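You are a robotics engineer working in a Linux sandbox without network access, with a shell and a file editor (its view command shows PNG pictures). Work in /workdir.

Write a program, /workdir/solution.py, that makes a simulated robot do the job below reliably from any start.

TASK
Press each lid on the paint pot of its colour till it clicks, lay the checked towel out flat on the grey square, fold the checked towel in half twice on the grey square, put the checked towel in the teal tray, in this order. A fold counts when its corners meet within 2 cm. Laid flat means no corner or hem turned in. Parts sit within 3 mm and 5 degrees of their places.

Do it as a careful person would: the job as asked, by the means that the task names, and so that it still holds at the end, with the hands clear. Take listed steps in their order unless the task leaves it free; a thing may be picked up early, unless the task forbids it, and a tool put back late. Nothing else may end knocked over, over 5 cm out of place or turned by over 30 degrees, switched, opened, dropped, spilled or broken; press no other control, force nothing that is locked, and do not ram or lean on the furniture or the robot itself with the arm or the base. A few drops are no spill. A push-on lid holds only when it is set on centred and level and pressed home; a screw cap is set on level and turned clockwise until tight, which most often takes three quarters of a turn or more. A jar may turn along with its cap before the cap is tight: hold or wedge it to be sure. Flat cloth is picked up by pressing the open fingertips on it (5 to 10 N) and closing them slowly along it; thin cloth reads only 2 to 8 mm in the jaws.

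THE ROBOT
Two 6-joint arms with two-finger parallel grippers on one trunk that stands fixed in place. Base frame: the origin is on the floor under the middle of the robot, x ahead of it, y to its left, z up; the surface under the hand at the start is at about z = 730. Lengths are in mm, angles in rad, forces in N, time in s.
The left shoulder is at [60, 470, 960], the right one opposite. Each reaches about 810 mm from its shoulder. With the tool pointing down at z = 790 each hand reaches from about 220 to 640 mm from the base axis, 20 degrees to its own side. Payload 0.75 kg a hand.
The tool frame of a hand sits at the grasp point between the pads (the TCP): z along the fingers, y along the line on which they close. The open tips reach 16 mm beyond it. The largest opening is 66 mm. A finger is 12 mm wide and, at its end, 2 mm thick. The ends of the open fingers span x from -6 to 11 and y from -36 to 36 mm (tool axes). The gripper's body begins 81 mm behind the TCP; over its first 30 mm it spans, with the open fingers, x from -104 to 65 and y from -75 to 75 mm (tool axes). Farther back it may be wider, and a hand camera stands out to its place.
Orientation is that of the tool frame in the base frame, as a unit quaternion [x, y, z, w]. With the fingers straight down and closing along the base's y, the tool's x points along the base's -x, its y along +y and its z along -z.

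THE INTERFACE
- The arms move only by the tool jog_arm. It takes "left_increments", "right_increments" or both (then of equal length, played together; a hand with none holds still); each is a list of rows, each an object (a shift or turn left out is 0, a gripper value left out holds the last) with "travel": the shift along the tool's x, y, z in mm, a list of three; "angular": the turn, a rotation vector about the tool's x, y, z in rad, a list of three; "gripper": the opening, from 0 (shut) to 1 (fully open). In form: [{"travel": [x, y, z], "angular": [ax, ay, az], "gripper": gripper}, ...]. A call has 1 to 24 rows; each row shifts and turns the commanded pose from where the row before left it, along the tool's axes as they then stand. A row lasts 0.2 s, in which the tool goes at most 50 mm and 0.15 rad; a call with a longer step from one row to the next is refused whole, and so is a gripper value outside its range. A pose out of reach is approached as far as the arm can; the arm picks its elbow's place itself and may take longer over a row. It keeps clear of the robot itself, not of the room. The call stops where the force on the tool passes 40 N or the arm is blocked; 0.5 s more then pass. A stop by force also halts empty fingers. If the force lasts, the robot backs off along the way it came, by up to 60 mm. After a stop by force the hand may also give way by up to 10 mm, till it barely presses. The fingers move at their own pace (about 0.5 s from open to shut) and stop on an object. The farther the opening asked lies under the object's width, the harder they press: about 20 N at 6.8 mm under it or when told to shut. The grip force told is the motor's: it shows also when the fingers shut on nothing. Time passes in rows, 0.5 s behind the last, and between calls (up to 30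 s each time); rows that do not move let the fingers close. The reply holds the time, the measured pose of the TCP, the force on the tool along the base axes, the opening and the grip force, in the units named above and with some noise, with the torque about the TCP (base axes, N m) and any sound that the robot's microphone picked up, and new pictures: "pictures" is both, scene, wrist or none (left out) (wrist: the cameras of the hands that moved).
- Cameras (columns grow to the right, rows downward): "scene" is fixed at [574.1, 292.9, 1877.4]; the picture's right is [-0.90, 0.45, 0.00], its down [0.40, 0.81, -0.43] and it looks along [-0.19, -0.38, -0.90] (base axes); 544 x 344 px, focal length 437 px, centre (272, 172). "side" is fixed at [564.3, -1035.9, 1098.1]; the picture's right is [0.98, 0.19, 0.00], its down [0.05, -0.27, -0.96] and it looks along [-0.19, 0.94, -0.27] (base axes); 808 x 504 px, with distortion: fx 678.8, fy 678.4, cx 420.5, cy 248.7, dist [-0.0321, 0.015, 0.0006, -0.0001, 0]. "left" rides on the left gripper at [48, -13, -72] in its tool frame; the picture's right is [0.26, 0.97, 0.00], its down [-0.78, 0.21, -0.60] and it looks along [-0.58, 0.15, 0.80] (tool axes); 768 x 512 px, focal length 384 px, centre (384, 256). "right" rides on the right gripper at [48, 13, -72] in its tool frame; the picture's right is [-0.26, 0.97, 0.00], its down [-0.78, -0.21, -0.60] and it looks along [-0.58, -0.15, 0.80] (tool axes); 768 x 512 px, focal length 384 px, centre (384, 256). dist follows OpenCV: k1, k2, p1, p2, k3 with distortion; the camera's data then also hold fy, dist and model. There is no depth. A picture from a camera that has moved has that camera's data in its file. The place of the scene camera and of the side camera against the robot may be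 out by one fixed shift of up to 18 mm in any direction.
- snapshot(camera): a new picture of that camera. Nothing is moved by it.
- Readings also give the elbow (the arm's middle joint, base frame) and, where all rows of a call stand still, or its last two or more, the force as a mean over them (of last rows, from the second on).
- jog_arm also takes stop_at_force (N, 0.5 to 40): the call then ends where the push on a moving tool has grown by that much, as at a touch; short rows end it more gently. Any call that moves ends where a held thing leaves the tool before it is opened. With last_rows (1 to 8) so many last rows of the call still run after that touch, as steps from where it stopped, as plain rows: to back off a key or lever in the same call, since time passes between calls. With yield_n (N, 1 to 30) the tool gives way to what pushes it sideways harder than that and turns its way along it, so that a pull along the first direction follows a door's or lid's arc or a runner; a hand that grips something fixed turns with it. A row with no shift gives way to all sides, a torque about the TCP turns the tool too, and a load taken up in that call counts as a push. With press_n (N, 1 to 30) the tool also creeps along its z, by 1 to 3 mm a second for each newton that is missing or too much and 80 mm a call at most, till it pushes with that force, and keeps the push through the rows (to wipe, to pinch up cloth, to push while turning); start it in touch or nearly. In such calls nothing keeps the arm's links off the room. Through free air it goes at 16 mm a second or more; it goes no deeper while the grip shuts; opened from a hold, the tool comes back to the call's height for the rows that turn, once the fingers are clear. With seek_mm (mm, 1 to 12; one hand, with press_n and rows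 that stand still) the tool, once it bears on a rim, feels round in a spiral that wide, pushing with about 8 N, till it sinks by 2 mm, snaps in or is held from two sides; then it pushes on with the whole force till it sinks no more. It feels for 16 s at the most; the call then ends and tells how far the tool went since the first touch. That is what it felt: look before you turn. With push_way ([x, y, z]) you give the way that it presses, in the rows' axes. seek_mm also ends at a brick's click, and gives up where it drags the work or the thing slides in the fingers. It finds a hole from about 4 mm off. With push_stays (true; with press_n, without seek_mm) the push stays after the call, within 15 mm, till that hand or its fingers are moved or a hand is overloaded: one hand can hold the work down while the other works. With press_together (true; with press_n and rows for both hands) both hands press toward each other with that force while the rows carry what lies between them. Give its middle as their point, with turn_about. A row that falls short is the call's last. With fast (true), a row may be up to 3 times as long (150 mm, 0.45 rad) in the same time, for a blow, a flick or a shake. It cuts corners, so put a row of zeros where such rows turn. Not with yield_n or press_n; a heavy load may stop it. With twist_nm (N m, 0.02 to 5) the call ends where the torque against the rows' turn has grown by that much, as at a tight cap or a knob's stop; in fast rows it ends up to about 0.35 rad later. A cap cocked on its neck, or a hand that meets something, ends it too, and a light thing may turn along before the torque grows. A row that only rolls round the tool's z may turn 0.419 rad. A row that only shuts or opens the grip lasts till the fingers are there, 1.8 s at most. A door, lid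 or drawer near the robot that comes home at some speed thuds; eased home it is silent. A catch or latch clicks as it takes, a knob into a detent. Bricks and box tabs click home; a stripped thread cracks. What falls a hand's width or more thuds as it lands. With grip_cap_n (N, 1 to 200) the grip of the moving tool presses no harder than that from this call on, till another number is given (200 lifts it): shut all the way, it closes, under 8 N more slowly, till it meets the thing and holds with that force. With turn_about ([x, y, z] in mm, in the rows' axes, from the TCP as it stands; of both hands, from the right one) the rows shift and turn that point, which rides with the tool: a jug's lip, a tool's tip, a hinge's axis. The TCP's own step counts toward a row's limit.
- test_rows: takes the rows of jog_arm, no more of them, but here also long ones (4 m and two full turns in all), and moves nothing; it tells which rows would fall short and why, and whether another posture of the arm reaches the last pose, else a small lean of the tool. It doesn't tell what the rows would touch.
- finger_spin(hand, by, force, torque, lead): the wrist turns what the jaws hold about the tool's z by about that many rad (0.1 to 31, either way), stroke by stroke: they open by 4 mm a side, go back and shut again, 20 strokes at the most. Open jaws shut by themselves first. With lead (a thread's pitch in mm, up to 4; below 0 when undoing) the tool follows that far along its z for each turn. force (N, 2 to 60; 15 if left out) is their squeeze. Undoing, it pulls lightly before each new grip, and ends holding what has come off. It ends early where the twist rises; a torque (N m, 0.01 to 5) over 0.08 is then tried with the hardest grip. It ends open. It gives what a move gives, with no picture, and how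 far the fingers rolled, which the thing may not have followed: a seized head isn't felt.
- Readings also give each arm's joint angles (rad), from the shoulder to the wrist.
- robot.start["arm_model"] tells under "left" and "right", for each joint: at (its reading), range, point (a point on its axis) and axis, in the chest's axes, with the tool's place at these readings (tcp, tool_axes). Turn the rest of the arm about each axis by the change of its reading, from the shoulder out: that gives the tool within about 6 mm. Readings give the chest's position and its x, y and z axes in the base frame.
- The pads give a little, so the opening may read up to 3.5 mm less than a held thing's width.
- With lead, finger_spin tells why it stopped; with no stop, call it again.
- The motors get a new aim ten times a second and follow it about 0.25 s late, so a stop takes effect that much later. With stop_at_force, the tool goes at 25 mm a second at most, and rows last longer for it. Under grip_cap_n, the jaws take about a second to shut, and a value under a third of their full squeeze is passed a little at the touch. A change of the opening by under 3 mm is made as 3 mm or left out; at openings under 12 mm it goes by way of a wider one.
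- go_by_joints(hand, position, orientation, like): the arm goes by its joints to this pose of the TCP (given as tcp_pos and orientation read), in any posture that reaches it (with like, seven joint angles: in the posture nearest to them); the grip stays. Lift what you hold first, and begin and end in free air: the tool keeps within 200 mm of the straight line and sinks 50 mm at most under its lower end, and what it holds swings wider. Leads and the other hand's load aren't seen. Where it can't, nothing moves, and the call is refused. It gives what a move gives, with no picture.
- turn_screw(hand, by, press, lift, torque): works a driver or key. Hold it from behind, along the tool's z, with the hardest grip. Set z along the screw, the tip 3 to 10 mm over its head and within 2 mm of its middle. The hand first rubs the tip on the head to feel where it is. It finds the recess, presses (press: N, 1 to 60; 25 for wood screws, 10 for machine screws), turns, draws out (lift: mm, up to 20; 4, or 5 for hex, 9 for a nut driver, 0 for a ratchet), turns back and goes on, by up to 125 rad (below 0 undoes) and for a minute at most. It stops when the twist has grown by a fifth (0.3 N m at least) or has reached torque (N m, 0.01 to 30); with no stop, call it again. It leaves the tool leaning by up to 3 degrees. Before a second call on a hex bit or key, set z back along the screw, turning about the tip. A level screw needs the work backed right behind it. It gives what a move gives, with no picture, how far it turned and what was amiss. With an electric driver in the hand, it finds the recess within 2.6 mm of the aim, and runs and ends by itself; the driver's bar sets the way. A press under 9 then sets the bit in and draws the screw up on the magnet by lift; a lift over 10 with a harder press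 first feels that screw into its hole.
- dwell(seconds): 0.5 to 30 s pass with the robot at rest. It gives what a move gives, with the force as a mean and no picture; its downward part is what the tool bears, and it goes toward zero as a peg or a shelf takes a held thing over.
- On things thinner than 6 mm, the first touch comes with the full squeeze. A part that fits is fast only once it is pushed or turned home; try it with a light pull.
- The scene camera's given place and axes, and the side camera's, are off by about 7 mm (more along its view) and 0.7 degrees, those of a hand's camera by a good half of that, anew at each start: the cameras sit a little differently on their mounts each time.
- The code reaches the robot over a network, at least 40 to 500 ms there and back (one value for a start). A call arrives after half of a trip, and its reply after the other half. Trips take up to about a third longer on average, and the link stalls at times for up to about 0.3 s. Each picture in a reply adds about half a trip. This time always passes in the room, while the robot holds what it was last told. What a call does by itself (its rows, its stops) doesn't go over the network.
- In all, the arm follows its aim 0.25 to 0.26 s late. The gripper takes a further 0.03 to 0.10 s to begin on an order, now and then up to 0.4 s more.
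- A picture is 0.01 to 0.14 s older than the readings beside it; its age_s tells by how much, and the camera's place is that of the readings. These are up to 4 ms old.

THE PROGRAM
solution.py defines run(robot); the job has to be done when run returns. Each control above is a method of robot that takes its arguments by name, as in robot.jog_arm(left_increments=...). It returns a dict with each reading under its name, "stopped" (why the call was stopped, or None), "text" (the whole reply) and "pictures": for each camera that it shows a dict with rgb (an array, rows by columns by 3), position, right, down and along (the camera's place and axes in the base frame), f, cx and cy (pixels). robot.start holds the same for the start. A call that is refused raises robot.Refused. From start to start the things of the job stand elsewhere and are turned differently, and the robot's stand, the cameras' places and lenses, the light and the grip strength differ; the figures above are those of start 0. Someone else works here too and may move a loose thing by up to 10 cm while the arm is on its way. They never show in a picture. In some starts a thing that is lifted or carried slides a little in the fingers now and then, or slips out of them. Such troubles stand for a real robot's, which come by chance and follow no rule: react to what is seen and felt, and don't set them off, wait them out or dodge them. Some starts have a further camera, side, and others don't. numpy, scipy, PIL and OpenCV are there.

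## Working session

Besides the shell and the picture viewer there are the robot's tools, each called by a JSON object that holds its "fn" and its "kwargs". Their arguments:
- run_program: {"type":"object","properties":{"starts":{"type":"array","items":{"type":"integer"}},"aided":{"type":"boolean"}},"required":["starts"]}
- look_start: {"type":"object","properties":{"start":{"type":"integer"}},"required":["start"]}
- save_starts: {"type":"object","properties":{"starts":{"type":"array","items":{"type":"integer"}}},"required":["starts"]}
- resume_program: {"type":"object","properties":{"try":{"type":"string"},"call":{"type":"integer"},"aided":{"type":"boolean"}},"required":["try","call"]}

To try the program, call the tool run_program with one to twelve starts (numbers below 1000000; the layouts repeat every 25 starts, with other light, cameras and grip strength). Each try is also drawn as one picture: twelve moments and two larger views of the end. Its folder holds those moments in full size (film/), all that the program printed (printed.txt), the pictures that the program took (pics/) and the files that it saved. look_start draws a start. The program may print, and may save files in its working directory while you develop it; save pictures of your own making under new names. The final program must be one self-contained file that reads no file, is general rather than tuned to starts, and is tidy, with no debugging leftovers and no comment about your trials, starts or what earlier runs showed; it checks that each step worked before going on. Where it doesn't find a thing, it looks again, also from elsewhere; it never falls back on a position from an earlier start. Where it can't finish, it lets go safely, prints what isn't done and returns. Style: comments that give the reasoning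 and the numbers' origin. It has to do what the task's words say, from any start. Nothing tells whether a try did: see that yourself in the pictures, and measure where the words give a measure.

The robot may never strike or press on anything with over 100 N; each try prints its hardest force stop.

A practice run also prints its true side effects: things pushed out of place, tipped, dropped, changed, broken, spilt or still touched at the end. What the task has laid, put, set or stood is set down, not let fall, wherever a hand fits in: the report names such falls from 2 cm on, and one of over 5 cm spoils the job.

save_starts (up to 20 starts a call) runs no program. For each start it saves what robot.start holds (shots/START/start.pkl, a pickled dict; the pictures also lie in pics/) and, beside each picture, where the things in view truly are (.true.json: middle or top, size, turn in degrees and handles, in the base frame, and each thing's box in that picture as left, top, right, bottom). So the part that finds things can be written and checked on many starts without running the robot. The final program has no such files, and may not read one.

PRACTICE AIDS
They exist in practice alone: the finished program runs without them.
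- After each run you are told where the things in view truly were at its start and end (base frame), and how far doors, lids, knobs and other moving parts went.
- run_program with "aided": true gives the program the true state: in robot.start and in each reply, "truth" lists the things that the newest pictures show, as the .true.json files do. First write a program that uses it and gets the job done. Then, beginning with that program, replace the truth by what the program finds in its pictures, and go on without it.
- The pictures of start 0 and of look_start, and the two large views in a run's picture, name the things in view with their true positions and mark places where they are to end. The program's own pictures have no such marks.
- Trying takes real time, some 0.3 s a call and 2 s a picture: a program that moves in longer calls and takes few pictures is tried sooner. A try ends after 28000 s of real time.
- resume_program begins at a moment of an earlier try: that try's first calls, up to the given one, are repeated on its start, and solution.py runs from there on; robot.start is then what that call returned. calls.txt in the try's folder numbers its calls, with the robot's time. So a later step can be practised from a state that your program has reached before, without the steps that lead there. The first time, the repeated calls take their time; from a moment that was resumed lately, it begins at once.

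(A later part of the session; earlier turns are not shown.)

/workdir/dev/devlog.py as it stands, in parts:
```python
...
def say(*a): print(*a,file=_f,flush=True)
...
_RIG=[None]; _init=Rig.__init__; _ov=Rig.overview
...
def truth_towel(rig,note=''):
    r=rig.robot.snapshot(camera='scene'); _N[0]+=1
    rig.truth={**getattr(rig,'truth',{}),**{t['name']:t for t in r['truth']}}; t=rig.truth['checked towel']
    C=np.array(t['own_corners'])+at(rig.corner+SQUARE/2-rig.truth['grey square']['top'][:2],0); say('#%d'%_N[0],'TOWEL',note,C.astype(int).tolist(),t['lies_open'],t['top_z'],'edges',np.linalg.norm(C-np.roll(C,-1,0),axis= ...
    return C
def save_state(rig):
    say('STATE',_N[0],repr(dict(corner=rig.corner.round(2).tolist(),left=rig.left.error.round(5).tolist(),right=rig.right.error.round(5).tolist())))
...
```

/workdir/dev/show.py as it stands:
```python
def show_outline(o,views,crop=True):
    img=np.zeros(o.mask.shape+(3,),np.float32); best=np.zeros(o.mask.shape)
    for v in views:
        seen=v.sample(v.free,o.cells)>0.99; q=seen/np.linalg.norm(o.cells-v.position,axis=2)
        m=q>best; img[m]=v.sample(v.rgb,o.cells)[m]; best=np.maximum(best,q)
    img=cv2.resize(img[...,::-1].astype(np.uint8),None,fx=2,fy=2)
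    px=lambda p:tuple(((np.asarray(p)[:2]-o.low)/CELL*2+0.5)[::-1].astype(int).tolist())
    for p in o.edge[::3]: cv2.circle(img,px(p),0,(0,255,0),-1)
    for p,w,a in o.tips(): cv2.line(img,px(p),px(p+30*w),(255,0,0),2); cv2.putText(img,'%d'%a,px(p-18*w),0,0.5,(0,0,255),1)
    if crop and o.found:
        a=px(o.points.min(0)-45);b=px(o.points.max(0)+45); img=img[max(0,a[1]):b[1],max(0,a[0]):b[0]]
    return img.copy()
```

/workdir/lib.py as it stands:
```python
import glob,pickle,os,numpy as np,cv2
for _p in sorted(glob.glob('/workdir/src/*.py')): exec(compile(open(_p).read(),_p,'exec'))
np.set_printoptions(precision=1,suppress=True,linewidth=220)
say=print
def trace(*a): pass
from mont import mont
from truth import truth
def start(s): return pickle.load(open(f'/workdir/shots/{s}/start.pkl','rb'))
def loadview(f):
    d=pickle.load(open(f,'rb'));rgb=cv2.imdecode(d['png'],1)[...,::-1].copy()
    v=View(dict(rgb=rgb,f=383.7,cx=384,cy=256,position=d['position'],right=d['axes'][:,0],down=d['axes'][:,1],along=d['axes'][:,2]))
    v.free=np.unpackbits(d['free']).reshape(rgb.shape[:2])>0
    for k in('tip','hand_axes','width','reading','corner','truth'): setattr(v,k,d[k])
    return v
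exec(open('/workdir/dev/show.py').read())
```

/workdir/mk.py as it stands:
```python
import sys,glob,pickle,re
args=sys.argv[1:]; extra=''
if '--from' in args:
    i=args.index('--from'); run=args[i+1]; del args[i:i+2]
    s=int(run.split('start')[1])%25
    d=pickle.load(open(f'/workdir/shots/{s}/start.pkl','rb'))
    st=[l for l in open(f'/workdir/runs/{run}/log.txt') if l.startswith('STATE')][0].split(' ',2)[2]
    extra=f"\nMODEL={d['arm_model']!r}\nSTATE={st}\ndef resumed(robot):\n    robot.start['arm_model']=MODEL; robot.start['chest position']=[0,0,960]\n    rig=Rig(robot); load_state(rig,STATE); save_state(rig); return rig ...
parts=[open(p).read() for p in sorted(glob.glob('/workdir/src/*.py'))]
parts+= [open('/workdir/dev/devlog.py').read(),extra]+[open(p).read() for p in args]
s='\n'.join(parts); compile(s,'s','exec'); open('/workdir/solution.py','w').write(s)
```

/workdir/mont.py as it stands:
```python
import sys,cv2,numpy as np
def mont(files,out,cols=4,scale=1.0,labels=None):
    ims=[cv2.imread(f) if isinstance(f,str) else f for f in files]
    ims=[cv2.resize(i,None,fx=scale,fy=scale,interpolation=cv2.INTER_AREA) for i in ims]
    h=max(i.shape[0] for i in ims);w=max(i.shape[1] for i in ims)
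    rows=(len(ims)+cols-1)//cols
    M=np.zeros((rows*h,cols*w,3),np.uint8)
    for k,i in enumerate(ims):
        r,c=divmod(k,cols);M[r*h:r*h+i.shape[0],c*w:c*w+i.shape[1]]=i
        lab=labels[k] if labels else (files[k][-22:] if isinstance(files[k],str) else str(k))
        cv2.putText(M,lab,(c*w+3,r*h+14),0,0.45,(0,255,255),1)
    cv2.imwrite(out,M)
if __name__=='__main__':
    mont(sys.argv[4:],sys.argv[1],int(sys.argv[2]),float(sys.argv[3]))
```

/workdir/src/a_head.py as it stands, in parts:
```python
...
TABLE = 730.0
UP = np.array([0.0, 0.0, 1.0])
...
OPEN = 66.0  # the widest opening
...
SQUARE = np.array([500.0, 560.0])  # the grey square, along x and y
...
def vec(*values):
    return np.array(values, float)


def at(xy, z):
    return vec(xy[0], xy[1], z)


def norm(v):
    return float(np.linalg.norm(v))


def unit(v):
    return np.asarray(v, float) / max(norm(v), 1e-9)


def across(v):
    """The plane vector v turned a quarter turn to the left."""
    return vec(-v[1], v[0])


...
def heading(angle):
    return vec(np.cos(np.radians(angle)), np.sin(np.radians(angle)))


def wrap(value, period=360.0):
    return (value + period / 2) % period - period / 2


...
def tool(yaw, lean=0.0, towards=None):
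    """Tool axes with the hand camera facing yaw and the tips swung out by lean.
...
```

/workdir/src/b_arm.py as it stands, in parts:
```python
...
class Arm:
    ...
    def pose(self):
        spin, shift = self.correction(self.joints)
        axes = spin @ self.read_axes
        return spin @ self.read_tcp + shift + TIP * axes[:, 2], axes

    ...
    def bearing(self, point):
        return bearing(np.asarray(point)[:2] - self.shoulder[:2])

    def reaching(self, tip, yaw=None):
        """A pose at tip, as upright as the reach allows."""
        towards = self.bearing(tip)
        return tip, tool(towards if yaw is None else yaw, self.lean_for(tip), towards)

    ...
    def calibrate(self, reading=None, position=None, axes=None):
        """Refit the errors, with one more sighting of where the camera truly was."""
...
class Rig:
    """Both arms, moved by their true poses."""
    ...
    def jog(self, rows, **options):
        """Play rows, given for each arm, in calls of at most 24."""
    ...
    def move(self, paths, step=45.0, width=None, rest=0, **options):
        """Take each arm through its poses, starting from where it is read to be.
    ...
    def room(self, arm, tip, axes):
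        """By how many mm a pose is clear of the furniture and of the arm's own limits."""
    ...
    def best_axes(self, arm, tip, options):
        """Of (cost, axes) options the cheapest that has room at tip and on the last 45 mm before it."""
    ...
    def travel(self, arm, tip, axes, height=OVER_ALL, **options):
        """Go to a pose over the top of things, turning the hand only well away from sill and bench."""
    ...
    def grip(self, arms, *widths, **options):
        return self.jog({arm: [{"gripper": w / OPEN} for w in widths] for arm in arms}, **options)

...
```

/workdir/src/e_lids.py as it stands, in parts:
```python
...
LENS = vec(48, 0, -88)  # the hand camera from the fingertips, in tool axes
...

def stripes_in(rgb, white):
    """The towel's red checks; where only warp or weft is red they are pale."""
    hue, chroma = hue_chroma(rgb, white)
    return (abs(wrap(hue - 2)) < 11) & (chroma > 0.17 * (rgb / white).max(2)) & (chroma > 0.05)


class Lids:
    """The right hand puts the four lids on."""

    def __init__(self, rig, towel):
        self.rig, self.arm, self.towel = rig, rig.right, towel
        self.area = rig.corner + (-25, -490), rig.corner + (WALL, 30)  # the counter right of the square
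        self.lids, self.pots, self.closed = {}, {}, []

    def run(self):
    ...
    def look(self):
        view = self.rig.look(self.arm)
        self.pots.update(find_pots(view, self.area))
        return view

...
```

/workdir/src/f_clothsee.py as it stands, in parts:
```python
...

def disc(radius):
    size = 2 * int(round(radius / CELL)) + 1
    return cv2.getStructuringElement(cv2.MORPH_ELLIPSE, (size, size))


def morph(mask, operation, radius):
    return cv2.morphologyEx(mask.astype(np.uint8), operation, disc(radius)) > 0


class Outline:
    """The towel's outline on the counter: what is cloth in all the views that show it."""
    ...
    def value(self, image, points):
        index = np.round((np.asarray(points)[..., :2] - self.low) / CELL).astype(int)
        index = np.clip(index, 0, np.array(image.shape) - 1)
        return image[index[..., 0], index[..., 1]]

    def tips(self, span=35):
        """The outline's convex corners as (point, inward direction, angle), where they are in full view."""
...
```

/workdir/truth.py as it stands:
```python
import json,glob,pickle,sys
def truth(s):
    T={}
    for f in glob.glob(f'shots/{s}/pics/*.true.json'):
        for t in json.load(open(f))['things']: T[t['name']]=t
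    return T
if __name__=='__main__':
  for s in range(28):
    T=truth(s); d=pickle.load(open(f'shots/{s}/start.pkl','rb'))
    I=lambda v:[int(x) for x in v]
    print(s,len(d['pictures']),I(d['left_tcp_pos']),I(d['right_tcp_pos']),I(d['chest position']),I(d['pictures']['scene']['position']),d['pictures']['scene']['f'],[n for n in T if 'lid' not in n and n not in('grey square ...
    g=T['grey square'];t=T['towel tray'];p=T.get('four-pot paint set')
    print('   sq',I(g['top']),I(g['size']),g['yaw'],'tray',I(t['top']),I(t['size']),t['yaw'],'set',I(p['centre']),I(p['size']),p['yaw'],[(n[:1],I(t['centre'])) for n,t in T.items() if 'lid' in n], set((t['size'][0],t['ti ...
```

View /workdir/tmp/m.png

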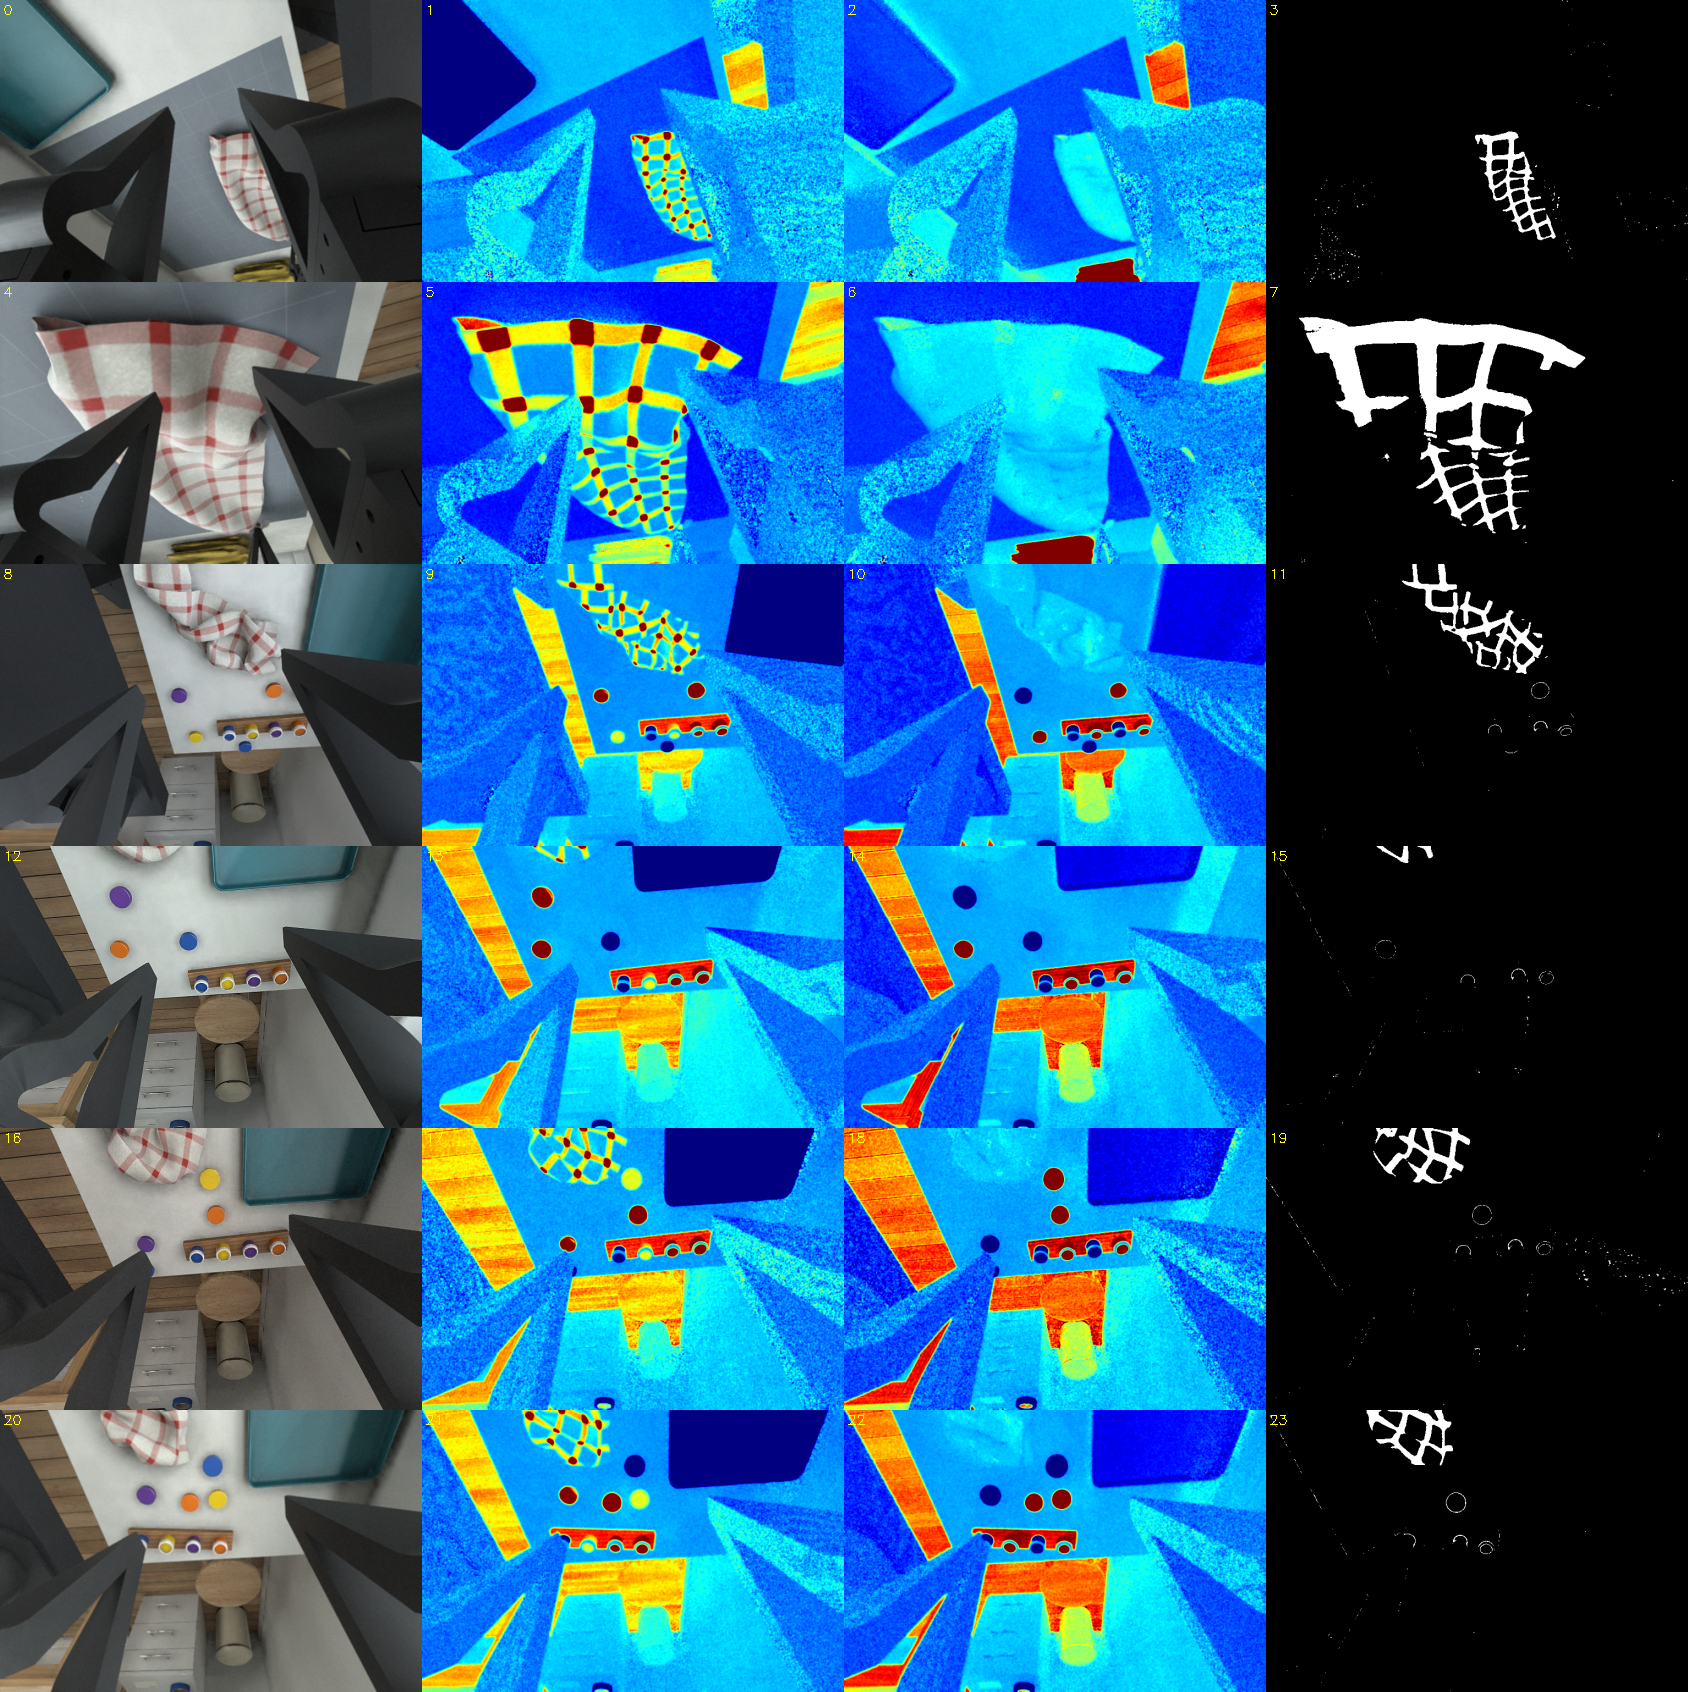

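```bash
cd /workdir; cat > tmp/t45.py <<'E'
from lib import *
ims=[]
for s in range(25):
    T=truth(s); c=np.array(T['grey square']['top'][:2])-SQUARE/2; t=T['checked towel']; C=np.array(t['own_corners']); 
    print(s,c,(C-at(c,730)).astype(int).tolist(),(np.array(t['centre'])-at(c,730)).astype(int),'tray',(np.array(T['towel tray']['top'][:2])-c).astype(int))
E
python3 -c "exec(open('tmp/t45.py').read())"
```

```text
0 [180. -85.] [[52, 5, 19], [68, -76, 1], [248, -243, 1], [197, -97, 16]] [ 140 -136   17] tray [ 392 -175]
1 [230. -85.] [[30, -5, 1], [46, -56, 5], [171, -249, 5], [116, -106, 37]] [ 101 -136   23] tray [ 392 -175]
2 [230. -85.] [[122, -14, 1], [95, -97, 1], [268, -230, 5], [197, -137, 56]] [ 169 -131   19] tray [ 358 -127]
3 [230.  15.] [[40, 9, 19], [36, -81, 1], [250, -198, 1], [235, -149, 3]] [ 116 -133   17] tray [ 392 -175]
4 [230. -85.] [[61, 3, 20], [42, -89, 1], [193, -229, 3], [143, -122, 50]] [ 116 -138   20] tray [ 388 -208]
5 [230. -85.] [[2, -25, 7], [24, -94, 1], [189, -255, 1], [137, -123, 43]] [  83 -159   20] tray [ 392 -175]
6 [230. -85.] [[59, -34, 30], [28, -94, 1], [221, -247, 7], [228, -155, 1]] [ 111 -160   21] tray [ 392 -175]
7 [230. -85.] [[151, -6, 5], [110, -61, 1], [258, -253, 16], [181, -79, 25]] [ 184 -119   23] tray [374 -85]
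8 [280. -35.] [[22, -11, 3], [54, -82, 1], [182, -252, 1], [231, -120, 5]] [ 106 -154   18] tray [ 389 -185]
9 [230. -85.] [[103, -28, 1], [70, -88, 1], [244, -253, 7], [177, -138, 57]] [ 154 -138   20] tray [ 370 -164]
10 [280. -35.] [[52, -21, 11], [39, -105, 1], [198, -266, 4], [116, -125, 23]] [ 103 -156   19] tray [ 391 -205]
11 [230. -85.] [[57, -42, 6], [25, -115, 1], [219, -214, 1], [193, -61, 6]] [ 109 -149   18] tray [ 390 -138]
12 [230.  15.] [[82, -18, 1], [95, -92, 1], [247, -249, 36], [294, -160, 5]] [ 167 -153   19] tray [ 370 -119]
13 [230.  15.] [[52, -3, 23], [22, -79, 1], [167, -225, 1], [203, -102, 7]] [  88 -132   16] tray [ 381 -151]
14 [230. -85.] [[43, -35, 1], [4, -93, 4], [195, -249, 5], [78, -130, 19]] [  85 -144   23] tray [ 358 -133]
15 [230. -35.] [[9, -28, 3], [47, -96, 1], [229, -253, 1], [228, -110, 31]] [ 116 -140   18] tray [ 338 -214]
16 [230. -85.] [[9, -13, 1], [36, -67, 1], [205, -203, 1], [203, -101, 31]] [ 109 -120   20] tray [ 392 -175]
17 [280. -35.] [[95, -30, 12], [118, -97, 1], [283, -267, 27], [297, -93, 16]] [ 186 -154   22] tray [ 387 -208]
18 [230. -85.] [[-4, -39, 3], [24, -99, 1], [183, -271, 1], [142, -124, 47]] [  99 -152   20] tray [ 392 -175]
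19 [230.  15.] [[16, -11, 5], [48, -87, 1], [192, -234, 1], [225, -90, 4]] [ 108 -130   19] tray [ 358 -105]
20 [230. -85.] [[62, -8, 1], [94, -49, 1], [214, -241, 1], [164, -153, 38]] [ 149 -140   23] tray [ 337 -104]
21 [280. -35.] [[11, -31, 1], [33, -82, 13], [206, -223, 1], [123, -125, 37]] [ 114 -145   19] tray [ 392 -175]
22 [230. -35.] [[88, -20, 4], [113, -83, 1], [232, -249, 1], [177, -162, 56]] [ 175 -147   22] tray [ 338 -100]
23 [280.  65.] [[-8, -37, 1], [4, -86, 1], [194, -238, 1], [96, -116, 40]] [  87 -149   19] tray [ 344 -135]
24 [230. -35.] [[-18, -9, 1], [25, -69, 1], [190, -187, 1], [83, -69, 11]] [  81 -108   18] tray [ 339 -116]
```

```bash
cd /workdir; python3 - <<'E'
p='src/e_lids.py'; s=open(p).read()
a=s.index('def stripes_in'); b=s.index('class Lids')
s=s[:a]+s[b:]
open(p,'w').write(s)
p='src/f_clothsee.py'; s=open(p).read()
s=s.replace('''def disc(radius):''','''def stripes_in(rgb, white):
    """The towel's red checks: more red than green, but as much blue as green, unlike wood or paint."""
    red, green, blue = np.moveaxis(np.log((rgb + 2) / white), -1, 0)
    return (red - green > 0.1) & (abs(green - blue) < 0.3 * (red - green) + 0.06) & (red > -1.5)


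def disc(radius):''')
open(p,'w').write(s)
E
cat > src/g_towel.py <<'E'
# ---------------------------------------------------------------- handling the towel

SIGHT = unit(vec(-0.26, 0, 1.04))  # the middle of the part of the picture that the fingers leave free
JAWS = 42.0  # the opening that a pinch begins with
LANE = 95.0  # x, from the square's corner, of the line that the towel is drawn out along


class Towel:
    def __init__(self, rig):
        self.rig, self.left, self.right = rig, rig.left, rig.right
        self.twist = {}  # for each hand that holds cloth: its yaw less the bearing of the cloth that leaves it

    def spot(self, x, y, height=0.0):
        return at(self.rig.corner + (x, y), TABLE + height)

    def park(self, arm):
        tip = self.spot(70, 520, 270) if arm is self.left else self.spot(70, -330, 250)
        if norm(arm.tip - tip) > 30:
            self.rig.travel(arm, *arm.reaching(tip), width=OPEN)

    def view_of(self, arm, point, distance, yaw):
        """A picture with point in the free part, from as straight above as the arm reaches."""
        poses = []
        for lean in range(0, 51, 5):
            axes = tool(yaw, lean, arm.bearing(point))
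            tip = at(point, TABLE) - axes @ (LENS + distance * SIGHT)
            poses.append((min(self.rig.room(arm, tip, axes), 20), -lean, tip, axes))
            if poses[-1][0] == 20:
                break
        self.rig.travel(arm, *max(poses, key=lambda pose: pose[:2])[2:], height=TABLE + 90, width=OPEN)
        return self.rig.look(arm)

    def outline(self, arm, *places, distance=430):
        views = [self.view_of(arm, self.spot(*place), distance, -8 if arm is self.left else 8) for place in places]
        outline = Outline(views, self.rig.corner)
        debug(outline, views)
        return outline

    def hold_for(self, arm, outline, tip, inward):
        """The hand's pose for a pinch as near to a tip of the outline as both fingers find cloth."""
        options, middles = [], {}
        inside = morph(outline.mask, cv2.MORPH_ERODE, 3)
        depths = np.arange(16, 61, 2)[:, None]
        for twist in range(-165, 181, 15):
            yaw = bearing(inward) + twist
            feet = np.array([side * (JAWS / 2) * across(heading(yaw)) + end * heading(yaw)
                             for side in (-1, 1) for end in (-3, 3)])
            fits = outline.value(inside, (tip + depths * inward)[:, None] + feet).all(1)
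            depth = depths[fits.argmax(), 0] if fits.any() else 30
            for lean in range(-42, 43, 7):
                axes = tool(yaw, lean)
                middles[id(axes)] = tip + depth * inward
                options.append((depth + 40 * (not fits.any()) + 10 * abs(np.sin(np.radians(twist)))
                                + abs(twist) / 20 + abs(lean) / 2, axes))
        axes = self.rig.best_axes(arm, at(tip + 30 * inward, TABLE), options)
        return middles[id(axes)], axes

    def pinch(self, arm, middle, axes, opening=JAWS, clear=40):
        """Press both fingertips on the cloth, shut them and lift a little; tells whether they hold it."""
        rig = self.rig
        rig.travel(arm, at(middle, TABLE + clear), axes, height=TABLE + 90, width=opening)
        for height, step in ((13, 12), (2, 8)):
            if rig.move({arm: (at(middle, TABLE + height), axes)}, step=step, stop_at_force=16)["stopped"]:
                break
        down = (arm.read_axes.T @ -UP).tolist()
        rig.jog({arm: [{}] * 4}, press_n=6, push_way=down)
        rig.jog({arm: [{"gripper": 0.0}, {}, {}]}, press_n=6, push_way=down)
        rig.move({arm: (at(middle, TABLE + 30), axes)}, step=15, width=0)
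        say('PINCH', arm.name, middle - rig.corner, arm.width, arm.squeeze)
        return self.holds(arm)

    @staticmethod
    def holds(arm):
        return 0.8 < arm.width < 14 and arm.squeeze > 1

    def take_tip(self, arm, tip, inward):
        """Look at a tip of the outline from nearby, for it may have been moved, and pinch it."""
        yaw = arm.bearing(tip) + np.clip(wrap(bearing(inward) - arm.bearing(tip)), -140, 140)
        view = self.view_of(arm, tip + 15 * inward, 250, yaw)
        outline = Outline([view], self.rig.corner)
        debug(outline, [view])
        near = [t for t in outline.tips() if norm(t[0] - tip) < 40]
        if not near:
            return False
        tip, inward, _ = min(near, key=lambda t: norm(t[0] - tip) + t[2] / 5)
        middle, axes = self.hold_for(arm, outline, tip, inward)
        self.twist[arm] = wrap(bearing(across(-axes[:2, 1])) - bearing(inward))
        say('TIP', tip - self.rig.corner, bearing(inward), 'depth', norm(middle - tip), 'twist', self.twist[arm])
        return self.pinch(arm, middle, axes)

    def held(self, arm, tip, way):
        """A pose at tip in which the held cloth leaves the fingers in the direction way."""
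        return arm.reaching(tip, way + self.twist[arm])

    def let_go(self, *arms):
        self.rig.grip(arms, JAWS)
        self.rig.move({arm: (arm.tip + 70 * UP, arm.pose()[1]) for arm in arms}, step=20)

    def draw_out(self):
        """The left hand lets the towel hang, then lays it along the lane: its farthest corner trails."""
        arm = self.left
        self.rig.move({arm: [self.held(arm, arm.tip + 120 * UP, -90), self.held(arm, self.spot(LANE, 30, 475), -90)]},
                      step=35, rest=5)
        self.rig.move({arm: [self.held(arm, self.spot(LANE, y, height), -90)
                             for y, height in ((80, 440), (280, 230), (480, 22))]}, step=25)
        return self.holds(arm)

    def gap(self):
        return norm(self.left.tip - self.right.tip)

    def stretch(self, most):
        """Draw the hands apart until the cloth between them is taut: then they lag behind their aims."""
        arms = (self.left, self.right)
        while self.gap() < most:
            before, way = self.gap(), unit(self.left.tip - self.right.tip)
            self.rig.move({arm: (arm.tip + side * 7 * way, arm.pose()[1]) for arm, side in zip(arms, (1, -1))}, step=7)
            if self.gap() - before < 7:
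                break
        say('TAUT', self.gap())
        return self.gap()

    def both(self, x, y, height, gap, ways):
        """Poses for both hands abreast, the right one at x and y."""
        return {self.right: self.held(self.right, self.spot(x, y, height), ways[0]),
                self.left: self.held(self.left, self.spot(x, y + gap, height), ways[1])}

    def carry(self, stations, y, gap, ways, **options):
        poses = [self.both(x, y, height, gap, ways) for x, height in stations]
        return self.rig.move({arm: [pose[arm] for pose in poses] for arm in poses[0]}, **options)
E
cat >> dev/devlog.py <<'E'
exec(open('/workdir/dev/show.py').read()) if False else None
def debug(o,views):
    cv2.imwrite('o%03d.png'%_N[0],show_outline(o,views))
    say('OUTLINE',_N[0],int(o.area),[((t[0]-_RIG[0].corner).astype(int).tolist(),int(bearing(t[1])),int(t[2])) for t in o.tips()])
E
python3 - <<'E'
p='/workdir/dev/devlog.py'; s=open(p).read()
s=s.replace("exec(open('/workdir/dev/show.py').read()) if False else None\n",open('/workdir/dev/show.py').read())
s=s.replace("'TOWEL',note,C.astype(int).tolist()","'TOWEL',note,(C-at(rig.corner,730)).astype(int).tolist()")
open(p,'w').write(s)
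E
cat > dev/e14.py <<'E'
def run(robot):
    rig=Rig(robot); L,R=rig.left,rig.right
    calibrate(rig); save_state(rig); T=Towel(rig)
    T.park(R)
    o=T.outline(L,(90,-60)); truth_towel(rig)
    tip=max(o.tips(),key=lambda t:t[0][1]-0.3*t[0][0])
    for k in range(4):
        if T.take_tip(L,*tip[:2]) and T.draw_out():
            truth_towel(rig,'drawn')
            o=T.outline(R,(LANE,120),distance=350)
            tip=max(o.tips(),key=lambda t:norm(t[0]-L.tip[:2])-0.5*max(0,t[2]-95))
            say('LENGTH',norm(tip[0]-L.tip[:2]))
            if norm(tip[0]-L.tip[:2])>385:
                if T.take_tip(R,*tip[:2]) or T.take_tip(R,*tip[:2]): break
            T.park(R); T.let_go(L)
        else:
            o=T.outline(L,(90,-60),(90,280)); tip=min(o.tips(),key=lambda t:t[0][1])
    else: return
    gap=T.gap()-15
    T.carry([(LANE,260)],40,gap,(90,-90),step=25); gap=T.stretch(440); truth_towel(rig,'diag')
    T.carry([(260,250)],20,gap-5,(90,-90),step=25,rest=3)
    T.carry([(230,215),(50,22)],20,gap-5,(90,-90),step=20); truth_towel(rig,'ears')
    T.let_go(L); o=T.outline(L,(220,280))
    tip=min(o.tips(),key=lambda t:norm(t[0]-T.spot(260,300)[:2]))
    if not (T.take_tip(L,*tip[:2]) or T.take_tip(L,*tip[:2])): return
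    T.carry([(140,150),(140,320)],50,300,(45,-45),step=25); gap=T.stretch(350); truth_towel(rig,'hem')
    T.carry([(330,290)],50,gap-5,(45,-45),step=25,rest=3)
    T.carry([(300,255),(90,45),(55,5)],50,gap-5,(45,-45),step=20); truth_towel(rig,'laid')
    T.let_go(L,R); T.park(R); o=T.outline(L,(100,230),(290,230)); truth_towel(rig,'flat')
E
python3 mk.py dev/e14.py
```

```text
(no output)
```

{"fn": "run_program", "kwargs": {"starts": [3,9,1,23], "aided": true}}

```text
start 3: the program ran to its end; ended at 194 s after 96 calls; force stops 0; side effects: brush towel is still touched; picture: runs/017_start3/film.png
truly, at the start (base frame, mm): four-pot paint set middle [448.0, -371.0, 750.0], turned -88.0 degrees; blue paint lid middle [410.0, -449.0, 735.0], turned -44.0 degrees; yellow paint lid middle [282.0, -402.0, 735.0], turned 35.0 degrees; purple paint lid middle [263.0, -271.0, 735.0], turned -177.0 degrees; orange paint lid middle [469.0, -273.0, 735.0], turned -80.0 degrees; checked towel middle [346.0, -118.0, 747.0], its own corners [[270.0, 24.0, 749.0], [266.0, -66.0, 731.0], [480.0, -183.0, 731.0], [465.0, -134.0, 733.0]], 24% lying open; grey square top [480.0, 295.0, 730.0], turned -90.0 degrees; towel tray top [622.0, -160.0, 734.0], turned -90.0 degrees; teal tray middle [622.0, -160.0, 742.0], turned -90.0 degrees
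truly, at the end (base frame, mm): four-pot paint set middle [448.0, -371.0, 750.0], turned -88.0 degrees; blue paint lid middle [410.0, -449.0, 735.0], turned -44.0 degrees; yellow paint lid middle [282.0, -402.0, 735.0], turned 35.0 degrees; purple paint lid middle [263.0, -271.0, 735.0], turned -177.0 degrees; orange paint lid middle [469.0, -273.0, 735.0], turned -80.0 degrees; checked towel middle [311.0, 234.0, 736.0], its own corners [[284.0, 14.0, 776.0], [392.0, 158.0, 731.0], [235.0, 462.0, 731.0], [405.0, 315.0, 733.0]], 46% lying open; grey square top [480.0, 295.0, 730.0], turned -90.0 degrees; towel tray top [622.0, -160.0, 734.0], turned -90.0 degrees; folded yellow t-shirt middle [465.0, 693.0, 760.0], turned -89.0 degrees; yellow t-shirt middle [447.0, 699.0, 782.0], its own corners (two of the hem, then the upper outer ends) [[544.0, 730.0, 779.0], [541.0, 666.0, 785.0], [475.0, 644.0, 780.0], [468.0, 755.0, 780.0]], the middle of its top edge [546.0, 700.0, 777.0], 27% lying open; folded yellow t-shirt middle [460.0, 697.0, 740.0], turned -91.0 degrees; teal tray middle [622.0, -160.0, 742.0], turned -90.0 degrees

start 9: the program crashed; ended at 83 s after 38 calls; force stops 0; side effects: brush towel is still touched; picture: runs/017_start9/film.png
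truly, at the start (base frame, mm): four-pot paint set middle [422.0, -487.0, 750.0], turned -93.0 degrees; blue paint lid middle [269.0, -422.0, 735.0], turned 26.0 degrees; yellow paint lid middle [251.0, -360.0, 735.0], turned 175.0 degrees; purple paint lid middle [320.0, -336.0, 735.0], turned 146.0 degrees; orange paint lid middle [365.0, -410.0, 735.0], turned -167.0 degrees; checked towel middle [384.0, -223.0, 750.0], its own corners [[333.0, -113.0, 731.0], [300.0, -173.0, 731.0], [474.0, -338.0, 737.0], [407.0, -223.0, 787.0]], 23% lying open; grey square top [480.0, 195.0, 730.0], turned -90.0 degrees; towel tray top [600.0, -249.0, 734.0], turned -82.0 degrees; teal tray middle [600.0, -249.0, 742.0], turned -82.0 degrees
truly, at the end (base frame, mm): four-pot paint set middle [422.0, -487.0, 750.0], turned -93.0 degrees; blue paint lid middle [269.0, -422.0, 735.0], turned 26.0 degrees; yellow paint lid middle [251.0, -360.0, 735.0], turned 175.0 degrees; purple paint lid middle [320.0, -336.0, 735.0], turned 146.0 degrees; orange paint lid middle [365.0, -410.0, 735.0], turned -167.0 degrees; checked towel middle [306.0, 228.0, 744.0], its own corners [[332.0, 429.0, 784.0], [339.0, 347.0, 733.0], [313.0, 54.0, 731.0], [377.0, 158.0, 734.0]], 32% lying open; grey square top [480.0, 195.0, 730.0], turned -90.0 degrees; towel tray top [600.0, -249.0, 734.0], turned -82.0 degrees; yellow t-shirt middle [447.0, 599.0, 782.0], its own corners (two of the hem, then the upper outer ends) [[544.0, 630.0, 779.0], [541.0, 566.0, 785.0], [475.0, 544.0, 780.0], [468.0, 655.0, 780.0]], the middle of its top edge [546.0, 600.0, 777.0], 27% lying open; folded yellow t-shirt middle [465.0, 593.0, 760.0], turned -89.0 degrees; folded yellow t-shirt middle [460.0, 597.0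, 740.0], turned -91.0 degrees
Traceback (most recent call last):
  File "solution.py", line 1212, in run
    tip=max(o.tips(),key=lambda t:norm(t[0]-L.tip[:2])-0.5*max(0,t[2]-95))
ValueError: max() iterable argument is empty

start 1: the program ran to its end; ended at 233 s after 116 calls; force stops 0; side effects: none; picture: runs/017_start1/film.png
truly, at the start (base frame, mm): four-pot paint set middle [391.0, -479.0, 750.0], turned -90.0 degrees; blue paint lid middle [469.0, -233.0, 735.0], turned 13.0 degrees; yellow paint lid middle [595.0, -445.0, 735.0], turned 146.0 degrees; purple paint lid middle [307.0, -344.0, 735.0], turned -155.0 degrees; orange paint lid middle [468.0, -413.0, 735.0], turned -115.0 degrees; checked towel middle [331.0, -221.0, 753.0], its own corners [[260.0, -90.0, 731.0], [276.0, -141.0, 735.0], [401.0, -334.0, 735.0], [346.0, -191.0, 767.0]], 23% lying open; grey square top [480.0, 195.0, 730.0], turned -90.0 degrees; towel tray top [622.0, -260.0, 734.0], turned -90.0 degrees; teal tray middle [622.0, -260.0, 742.0], turned -90.0 degrees
truly, at the end (base frame, mm): four-pot paint set middle [391.0, -479.0, 750.0], turned -90.0 degrees; blue paint lid middle [469.0, -233.0, 735.0], turned 13.0 degrees; yellow paint lid middle [595.0, -445.0, 735.0], turned 146.0 degrees; purple paint lid middle [307.0, -344.0, 735.0], turned -155.0 degrees; orange paint lid middle [468.0, -413.0, 735.0], turned -115.0 degrees; checked towel middle [325.0, 156.0, 738.0], its own corners [[262.0, -44.0, 731.0], [371.0, 125.0, 740.0], [487.0, 292.0, 736.0], [291.0, 332.0, 731.0]], 41% lying open; grey square top [480.0, 195.0, 730.0], turned -90.0 degrees; towel tray top [622.0, -260.0, 734.0], turned -90.0 degrees
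truly, parts that move: second window handle turns from 0 (shut) to 90 (open) degrees: 0 at the start, 0 to 0 on the way, 0 at the end

start 23: the program ran to its end; ended at 121 s after 54 calls; force stops 0; side effects: none; picture: runs/017_start23/film.png
truly, at the start (base frame, mm): four-pot paint set middle [387.0, -367.0, 750.0], turned -105.0 degrees; blue paint lid middle [331.0, -265.0, 735.0], turned -172.0 degrees; yellow paint lid middle [540.0, -304.0, 735.0], turned 102.0 degrees; purple paint lid middle [342.0, -174.0, 735.0], turned 37.0 degrees; orange paint lid middle [596.0, -364.0, 735.0], turned 131.0 degrees; checked towel middle [367.0, -84.0, 749.0], its own corners [[272.0, 28.0, 731.0], [284.0, -21.0, 731.0], [474.0, -173.0, 731.0], [376.0, -51.0, 770.0]], 24% lying open; grey square top [530.0, 345.0, 730.0], turned -90.0 degrees; towel tray top [624.0, -70.0, 734.0], turned -79.0 degrees; teal tray middle [624.0, -70.0, 742.0], turned -79.0 degrees
truly, at the end (base frame, mm): four-pot paint set middle [387.0, -367.0, 750.0], turned -105.0 degrees; blue paint lid middle [331.0, -265.0, 735.0], turned -172.0 degrees; yellow paint lid middle [540.0, -304.0, 735.0], turned 102.0 degrees; purple paint lid middle [342.0, -174.0, 735.0], turned 37.0 degrees; orange paint lid middle [596.0, -364.0, 735.0], turned 131.0 degrees; checked towel middle [372.0, -81.0, 745.0], its own corners [[269.0, 25.0, 731.0], [285.0, -21.0, 731.0], [476.0, -176.0, 731.0], [384.0, -42.0, 764.0]], 26% lying open; grey square top [530.0, 345.0, 730.0], turned -90.0 degrees; towel tray top [624.0, -70.0, 734.0], turned -79.0 degrees; teal tray middle [624.0, -70.0, 742.0], turned -79.0 degrees
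```

```bash
cd /workdir; for s in 3 1 9 23; do echo == $s; grep -E 'PINCH|TOWEL|TIP|LENGTH|TAUT|OUTLINE|STOP|short' runs/017_start$s/log.txt | cut -c1-200; done; python3 mont.py tmp/m.png 4 0.55 runs/017_start3/o*.png; python3 mont.py tmp/m2.png 4 0.55 runs/017_start1/o*.png runs/017_start9/o*.png runs/017_start23/o*.png
```

```text
== 3
OUTLINE 23 17428 [([19, -76], 12, 118), ([193, -126], -117, 127), ([98, -35], -135, 102), ([28, -22], -50, 73)]
#24 TOWEL  [[40, 9, 19], [36, -81, 1], [250, -198, 1], [235, -149, 3]] 0.24 779.0 edges [ 91.9 243.9  51.3 251.5]
OUTLINE 26 26757 [([19, -82], 19, 109), ([68, -162], 41, 131), ([142, -245], 72, 130), ([218, -263], 102, 85), ([275, -222], 160, 65), ([98, -37], -134, 101), ([27, -22], -52, 71)]
TIP [ 27.2 -22.7] -52.759582796766935 depth 38.000000000000014 twist 0.0
PINCH left [ 50.2 -52.9] 2.2 32.1
#36 TOWEL drawn [[115, 505, 1], [64, 308, 1], [54, 125, 1], [147, 199, 2]] 0.34 766.0 edges [203.5 183.3 118.9 307.7]
OUTLINE 38 27177 [([51, 128], 83, 68), ([147, 199], 155, 109)]
LENGTH 343.0089695716922
OUTLINE 44 35379 [([-11, 176], 14, 104), ([56, 127], 100, 89), ([32, 243], -91, 76)]
TIP [ 56.2 127.7] 100.4449826123012 depth 29.999999999999996 twist 0.0
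PINCH left [ 50.8 157.2] 2.4 32.4
#55 TOWEL drawn [[114, 65, 1], [56, 210, 7], [94, 506, 25], [139, 298, 3]] 0.38 765.0 edges [156.3 299.  213.9 234.3]
OUTLINE 57 38880 [([57, 183], -51, 63), ([116, 66], 57, 92), ([186, 84], 145, 103)]
LENGTH 403.7683371611702
OUTLINE 59 11958 [([73, 122], 45, 134), ([116, 66], 61, 84), ([181, 92], 147, 113)]
TIP [116.1  66.5] 61.318449533697716 depth 31.999999999999993 twist 0.0
PINCH right [131.5  94.6] 2.2 32.0
TAUT 443.31280733608077
#73 TOWEL diag [[86, -26, 282], [74, 139, 113], [93, 477, 264], [76, 292, 76]] 0.16 1012.0 edges [236.5 370.7 264.3 379. ]
#76 TOWEL ears [[54, 1, 50], [156, 152, 1], [51, 496, 30], [168, 312, 1]] 0.41 780.0 edges [188.7 360.8 220.  334.8]
OUTLINE 80 8716 [([192, 240], 169, 127), ([198, 307], -169, 115)]
OUTLINE 82 30476 [([187, 237], 168, 134), ([194, 300], -174, 122)]
TIP [194.1 300.9] -174.1080552380213 depth 20.000000000000014 twist 0.0
PINCH left [174.2 298.8] 0.8 0.0
OUTLINE 90 30948 [([194, 319], -151, 133)]
TIP [194.4 319.9] -151.53694884020203 depth 18.0 twist 0.0
#96 run/take_tip/pinch l t=194/506 [400.3 332.3 760.5] roll -0.2 lean 0 F [-1 -1 -3] w 0.0 25.5 STOP  the held thing left the tool; the commanded
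PINCH left [178.6 311.4] 0.0 25.5
== 1
OUTLINE 27 27902 [([189, -93], -142, 113), ([29, 0], -61, 80)]
#28 TOWEL  [[30, -5, 1], [46, -56, 5], [171, -249, 5], [116, -106, 37]] 0.23 808.0 edges [ 53.6 229.9 156.5 137.5]
OUTLINE 30 31914 [([110, -279], 64, 118), ([181, -84], -126, 123), ([28, 1], -57, 74)]
TIP [28.3  1.9] -57.05277798553868 depth 37.999999999999986 twist -15.0
PINCH left [ 49. -30.] 2.9 24.1
#40 TOWEL drawn [[109, 501, 39], [92, 413, 1], [131, 142, 1], [39, 166, 3]] 0.34 782.0 edges [ 97.3 273.8  95.1 344.1]
OUTLINE 42 18758 [([132, 145], 114, 86)]
LENGTH 331.21741661495645
OUTLINE 48 35199 [([36, 166], 109, 120), ([132, 144], 117, 81)]
TIP [132.4 144.9] 117.15119028302786 depth 32.00000000000001 twist -30.0
PINCH left [117.8 173.4] 2.3 24.3
#59 TOWEL drawn [[49, 56, 3], [127, 199, 1], [101, 490, 19], [120, 289, 1]] 0.41 764.0 edges [162.9 292.7 202.7 243.6]
OUTLINE 61 31018 [([38, 46], 73, 82), ([170, 196], 179, 37)]
LENGTH 429.0658020434651
OUTLINE 63 41085 [([1, 82], 21, 113), ([40, 52], 87, 102), ([138, 159], -176, 130), ([177, 204], 151, 104)]
TIP [40.8 52.2] 87.13954353819486 depth 25.999999999999996 twist 0.0
PINCH right [42.1 78.2] 3.1 4.6
TAUT 441.56564248123306
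#75 TOWEL diag [[97, -5, 269], [104, 139, 122], [104, 475, 260], [102, 308, 74]] 0.16 1012.0 edges [205.9 363.2 250.  368.8]
#78 TOWEL ears [[62, -1, 37], [163, 134, 1], [64, 476, 25], [222, 310, 1]] 0.47 780.0 edges [172.4 356.8 230.4 351.6]
OUTLINE 82 12255 [([183, 134], 171, 120), ([220, 306], -166, 102)]
OUTLINE 84 37923 [([222, 309], -167, 100)]
TIP [222.6 309.1] -167.39143751351645 depth 23.999999999999996 twist 0.0
PINCH left [199.2 303.9] 0.0 18.5
OUTLINE 92 37586 [([231, 304], -167, 87)]
TIP [231.9 304.6] -167.59323141147652 depth 30.00000000000001 twist 0.0
PINCH left [202.6 298.2] 2.2 23.7
TAUT 350.3937673168439
#105 TOWEL hem [[107, 16, 303], [139, 198, 245], [110, 348, 98], [119, 395, 343]] 0.17 1079.0 edges [193.7 212.  249.6 381.3]
#108 TOWEL laid [[43, 43, 1], [141, 211, 10], [257, 377, 4], [48, 418, 28]] 0.39 765.0 edges [194.7 202.6 214.3 376. ]
#109 run/let_go/grip l t=222/559 [297.7 311.  738.4] roll 1.9 lean 2 F [0 0 0] w 42.2 0.0  right hand out of reach, approached as far as the arm can: row 1 (row 1: the arm can't take that pose from th
#109 run/let_go/grip r t=222/559 [298.1 -37.2 740. ] roll -0.1 lean 2 F [-1 -1  0] w 41.9 0.1  right hand out of reach, approached as far as the arm can: row 1 (row 1: the arm can't take that pose fro
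OUTLINE 115 42738 [([78, 38], 127, 107), ([257, 373], -152, 82), ([51, 411], -65, 74)]
#116 TOWEL flat [[32, 41, 1], [141, 210, 10], [257, 377, 6], [61, 417, 1]] 0.41 761.0 edges [201.3 203.4 200.1 377.1]
== 9
OUTLINE 23 18492 [([67, -114], 30, 128), ([216, -68], -111, 114), ([76, -30], -65, 84)]
#24 TOWEL  [[103, -28, 1], [70, -88, 1], [244, -253, 7], [177, -138, 57]] 0.23 790.0 edges [ 68.5 239.9 142.2 143.9]
OUTLINE 26 29218 [([67, -120], 32, 115), ([160, -263], 58, 120), ([86, -27], -79, 100)]
TIP [ 87.  -27.1] -79.57326735274383 depth 27.999999999999993 twist 0.0
PINCH left [ 92.1 -54.6] 2.6 30.1
#36 TOWEL drawn [[103, 514, 55], [109, 432, 3], [83, 139, 1], [147, 243, 4]] 0.32 793.0 edges [ 97.3 294.2 122.2 279.2]
OUTLINE 38 22520 []
== 23
OUTLINE 23 21485 [([74, -241], 41, 132), ([178, -90], -133, 98)]
#24 TOWEL  [[-7, -37, 1], [4, -86, 1], [194, -238, 1], [96, -116, 40]] 0.24 785.0 edges [ 50.4 243.3 161.3 136.3]
OUTLINE 26 22455 [([70, -265], 43, 121), ([144, -289], 111, 94), ([189, -246], 169, 63), ([173, -96], -140, 108)]
TIP [173.2 -96.3] -140.77455279302168 depth 24.000000000000018 twist 105.0
PINCH left [ 154.6 -111.4] 0.0 26.0
OUTLINE 36 23476 [([128, -259], 112, 100), ([188, -153], 149, 132), ([187, -79], -127, 102)]
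OUTLINE 38 24525 [([187, -258], 162, 87), ([185, -74], -120, 98), ([48, -33], -83, 68)]
OUTLINE 42 23798 [([127, -260], 111, 101), ([188, -153], 150, 132), ([188, -80], -127, 99)]
OUTLINE 44 24666 [([186, -261], 160, 86), ([186, -74], -121, 95), ([50, -33], -90, 71)]
OUTLINE 48 23791 [([126, -261], 109, 103), ([188, -153], 150, 132), ([187, -79], -126, 98)]
OUTLINE 50 24558 [([186, -260], 160, 86), ([185, -73], -118, 95), ([50, -32], -90, 69)]
OUTLINE 54 23874 [([130, -258], 113, 107), ([187, -79], -126, 100)]
```

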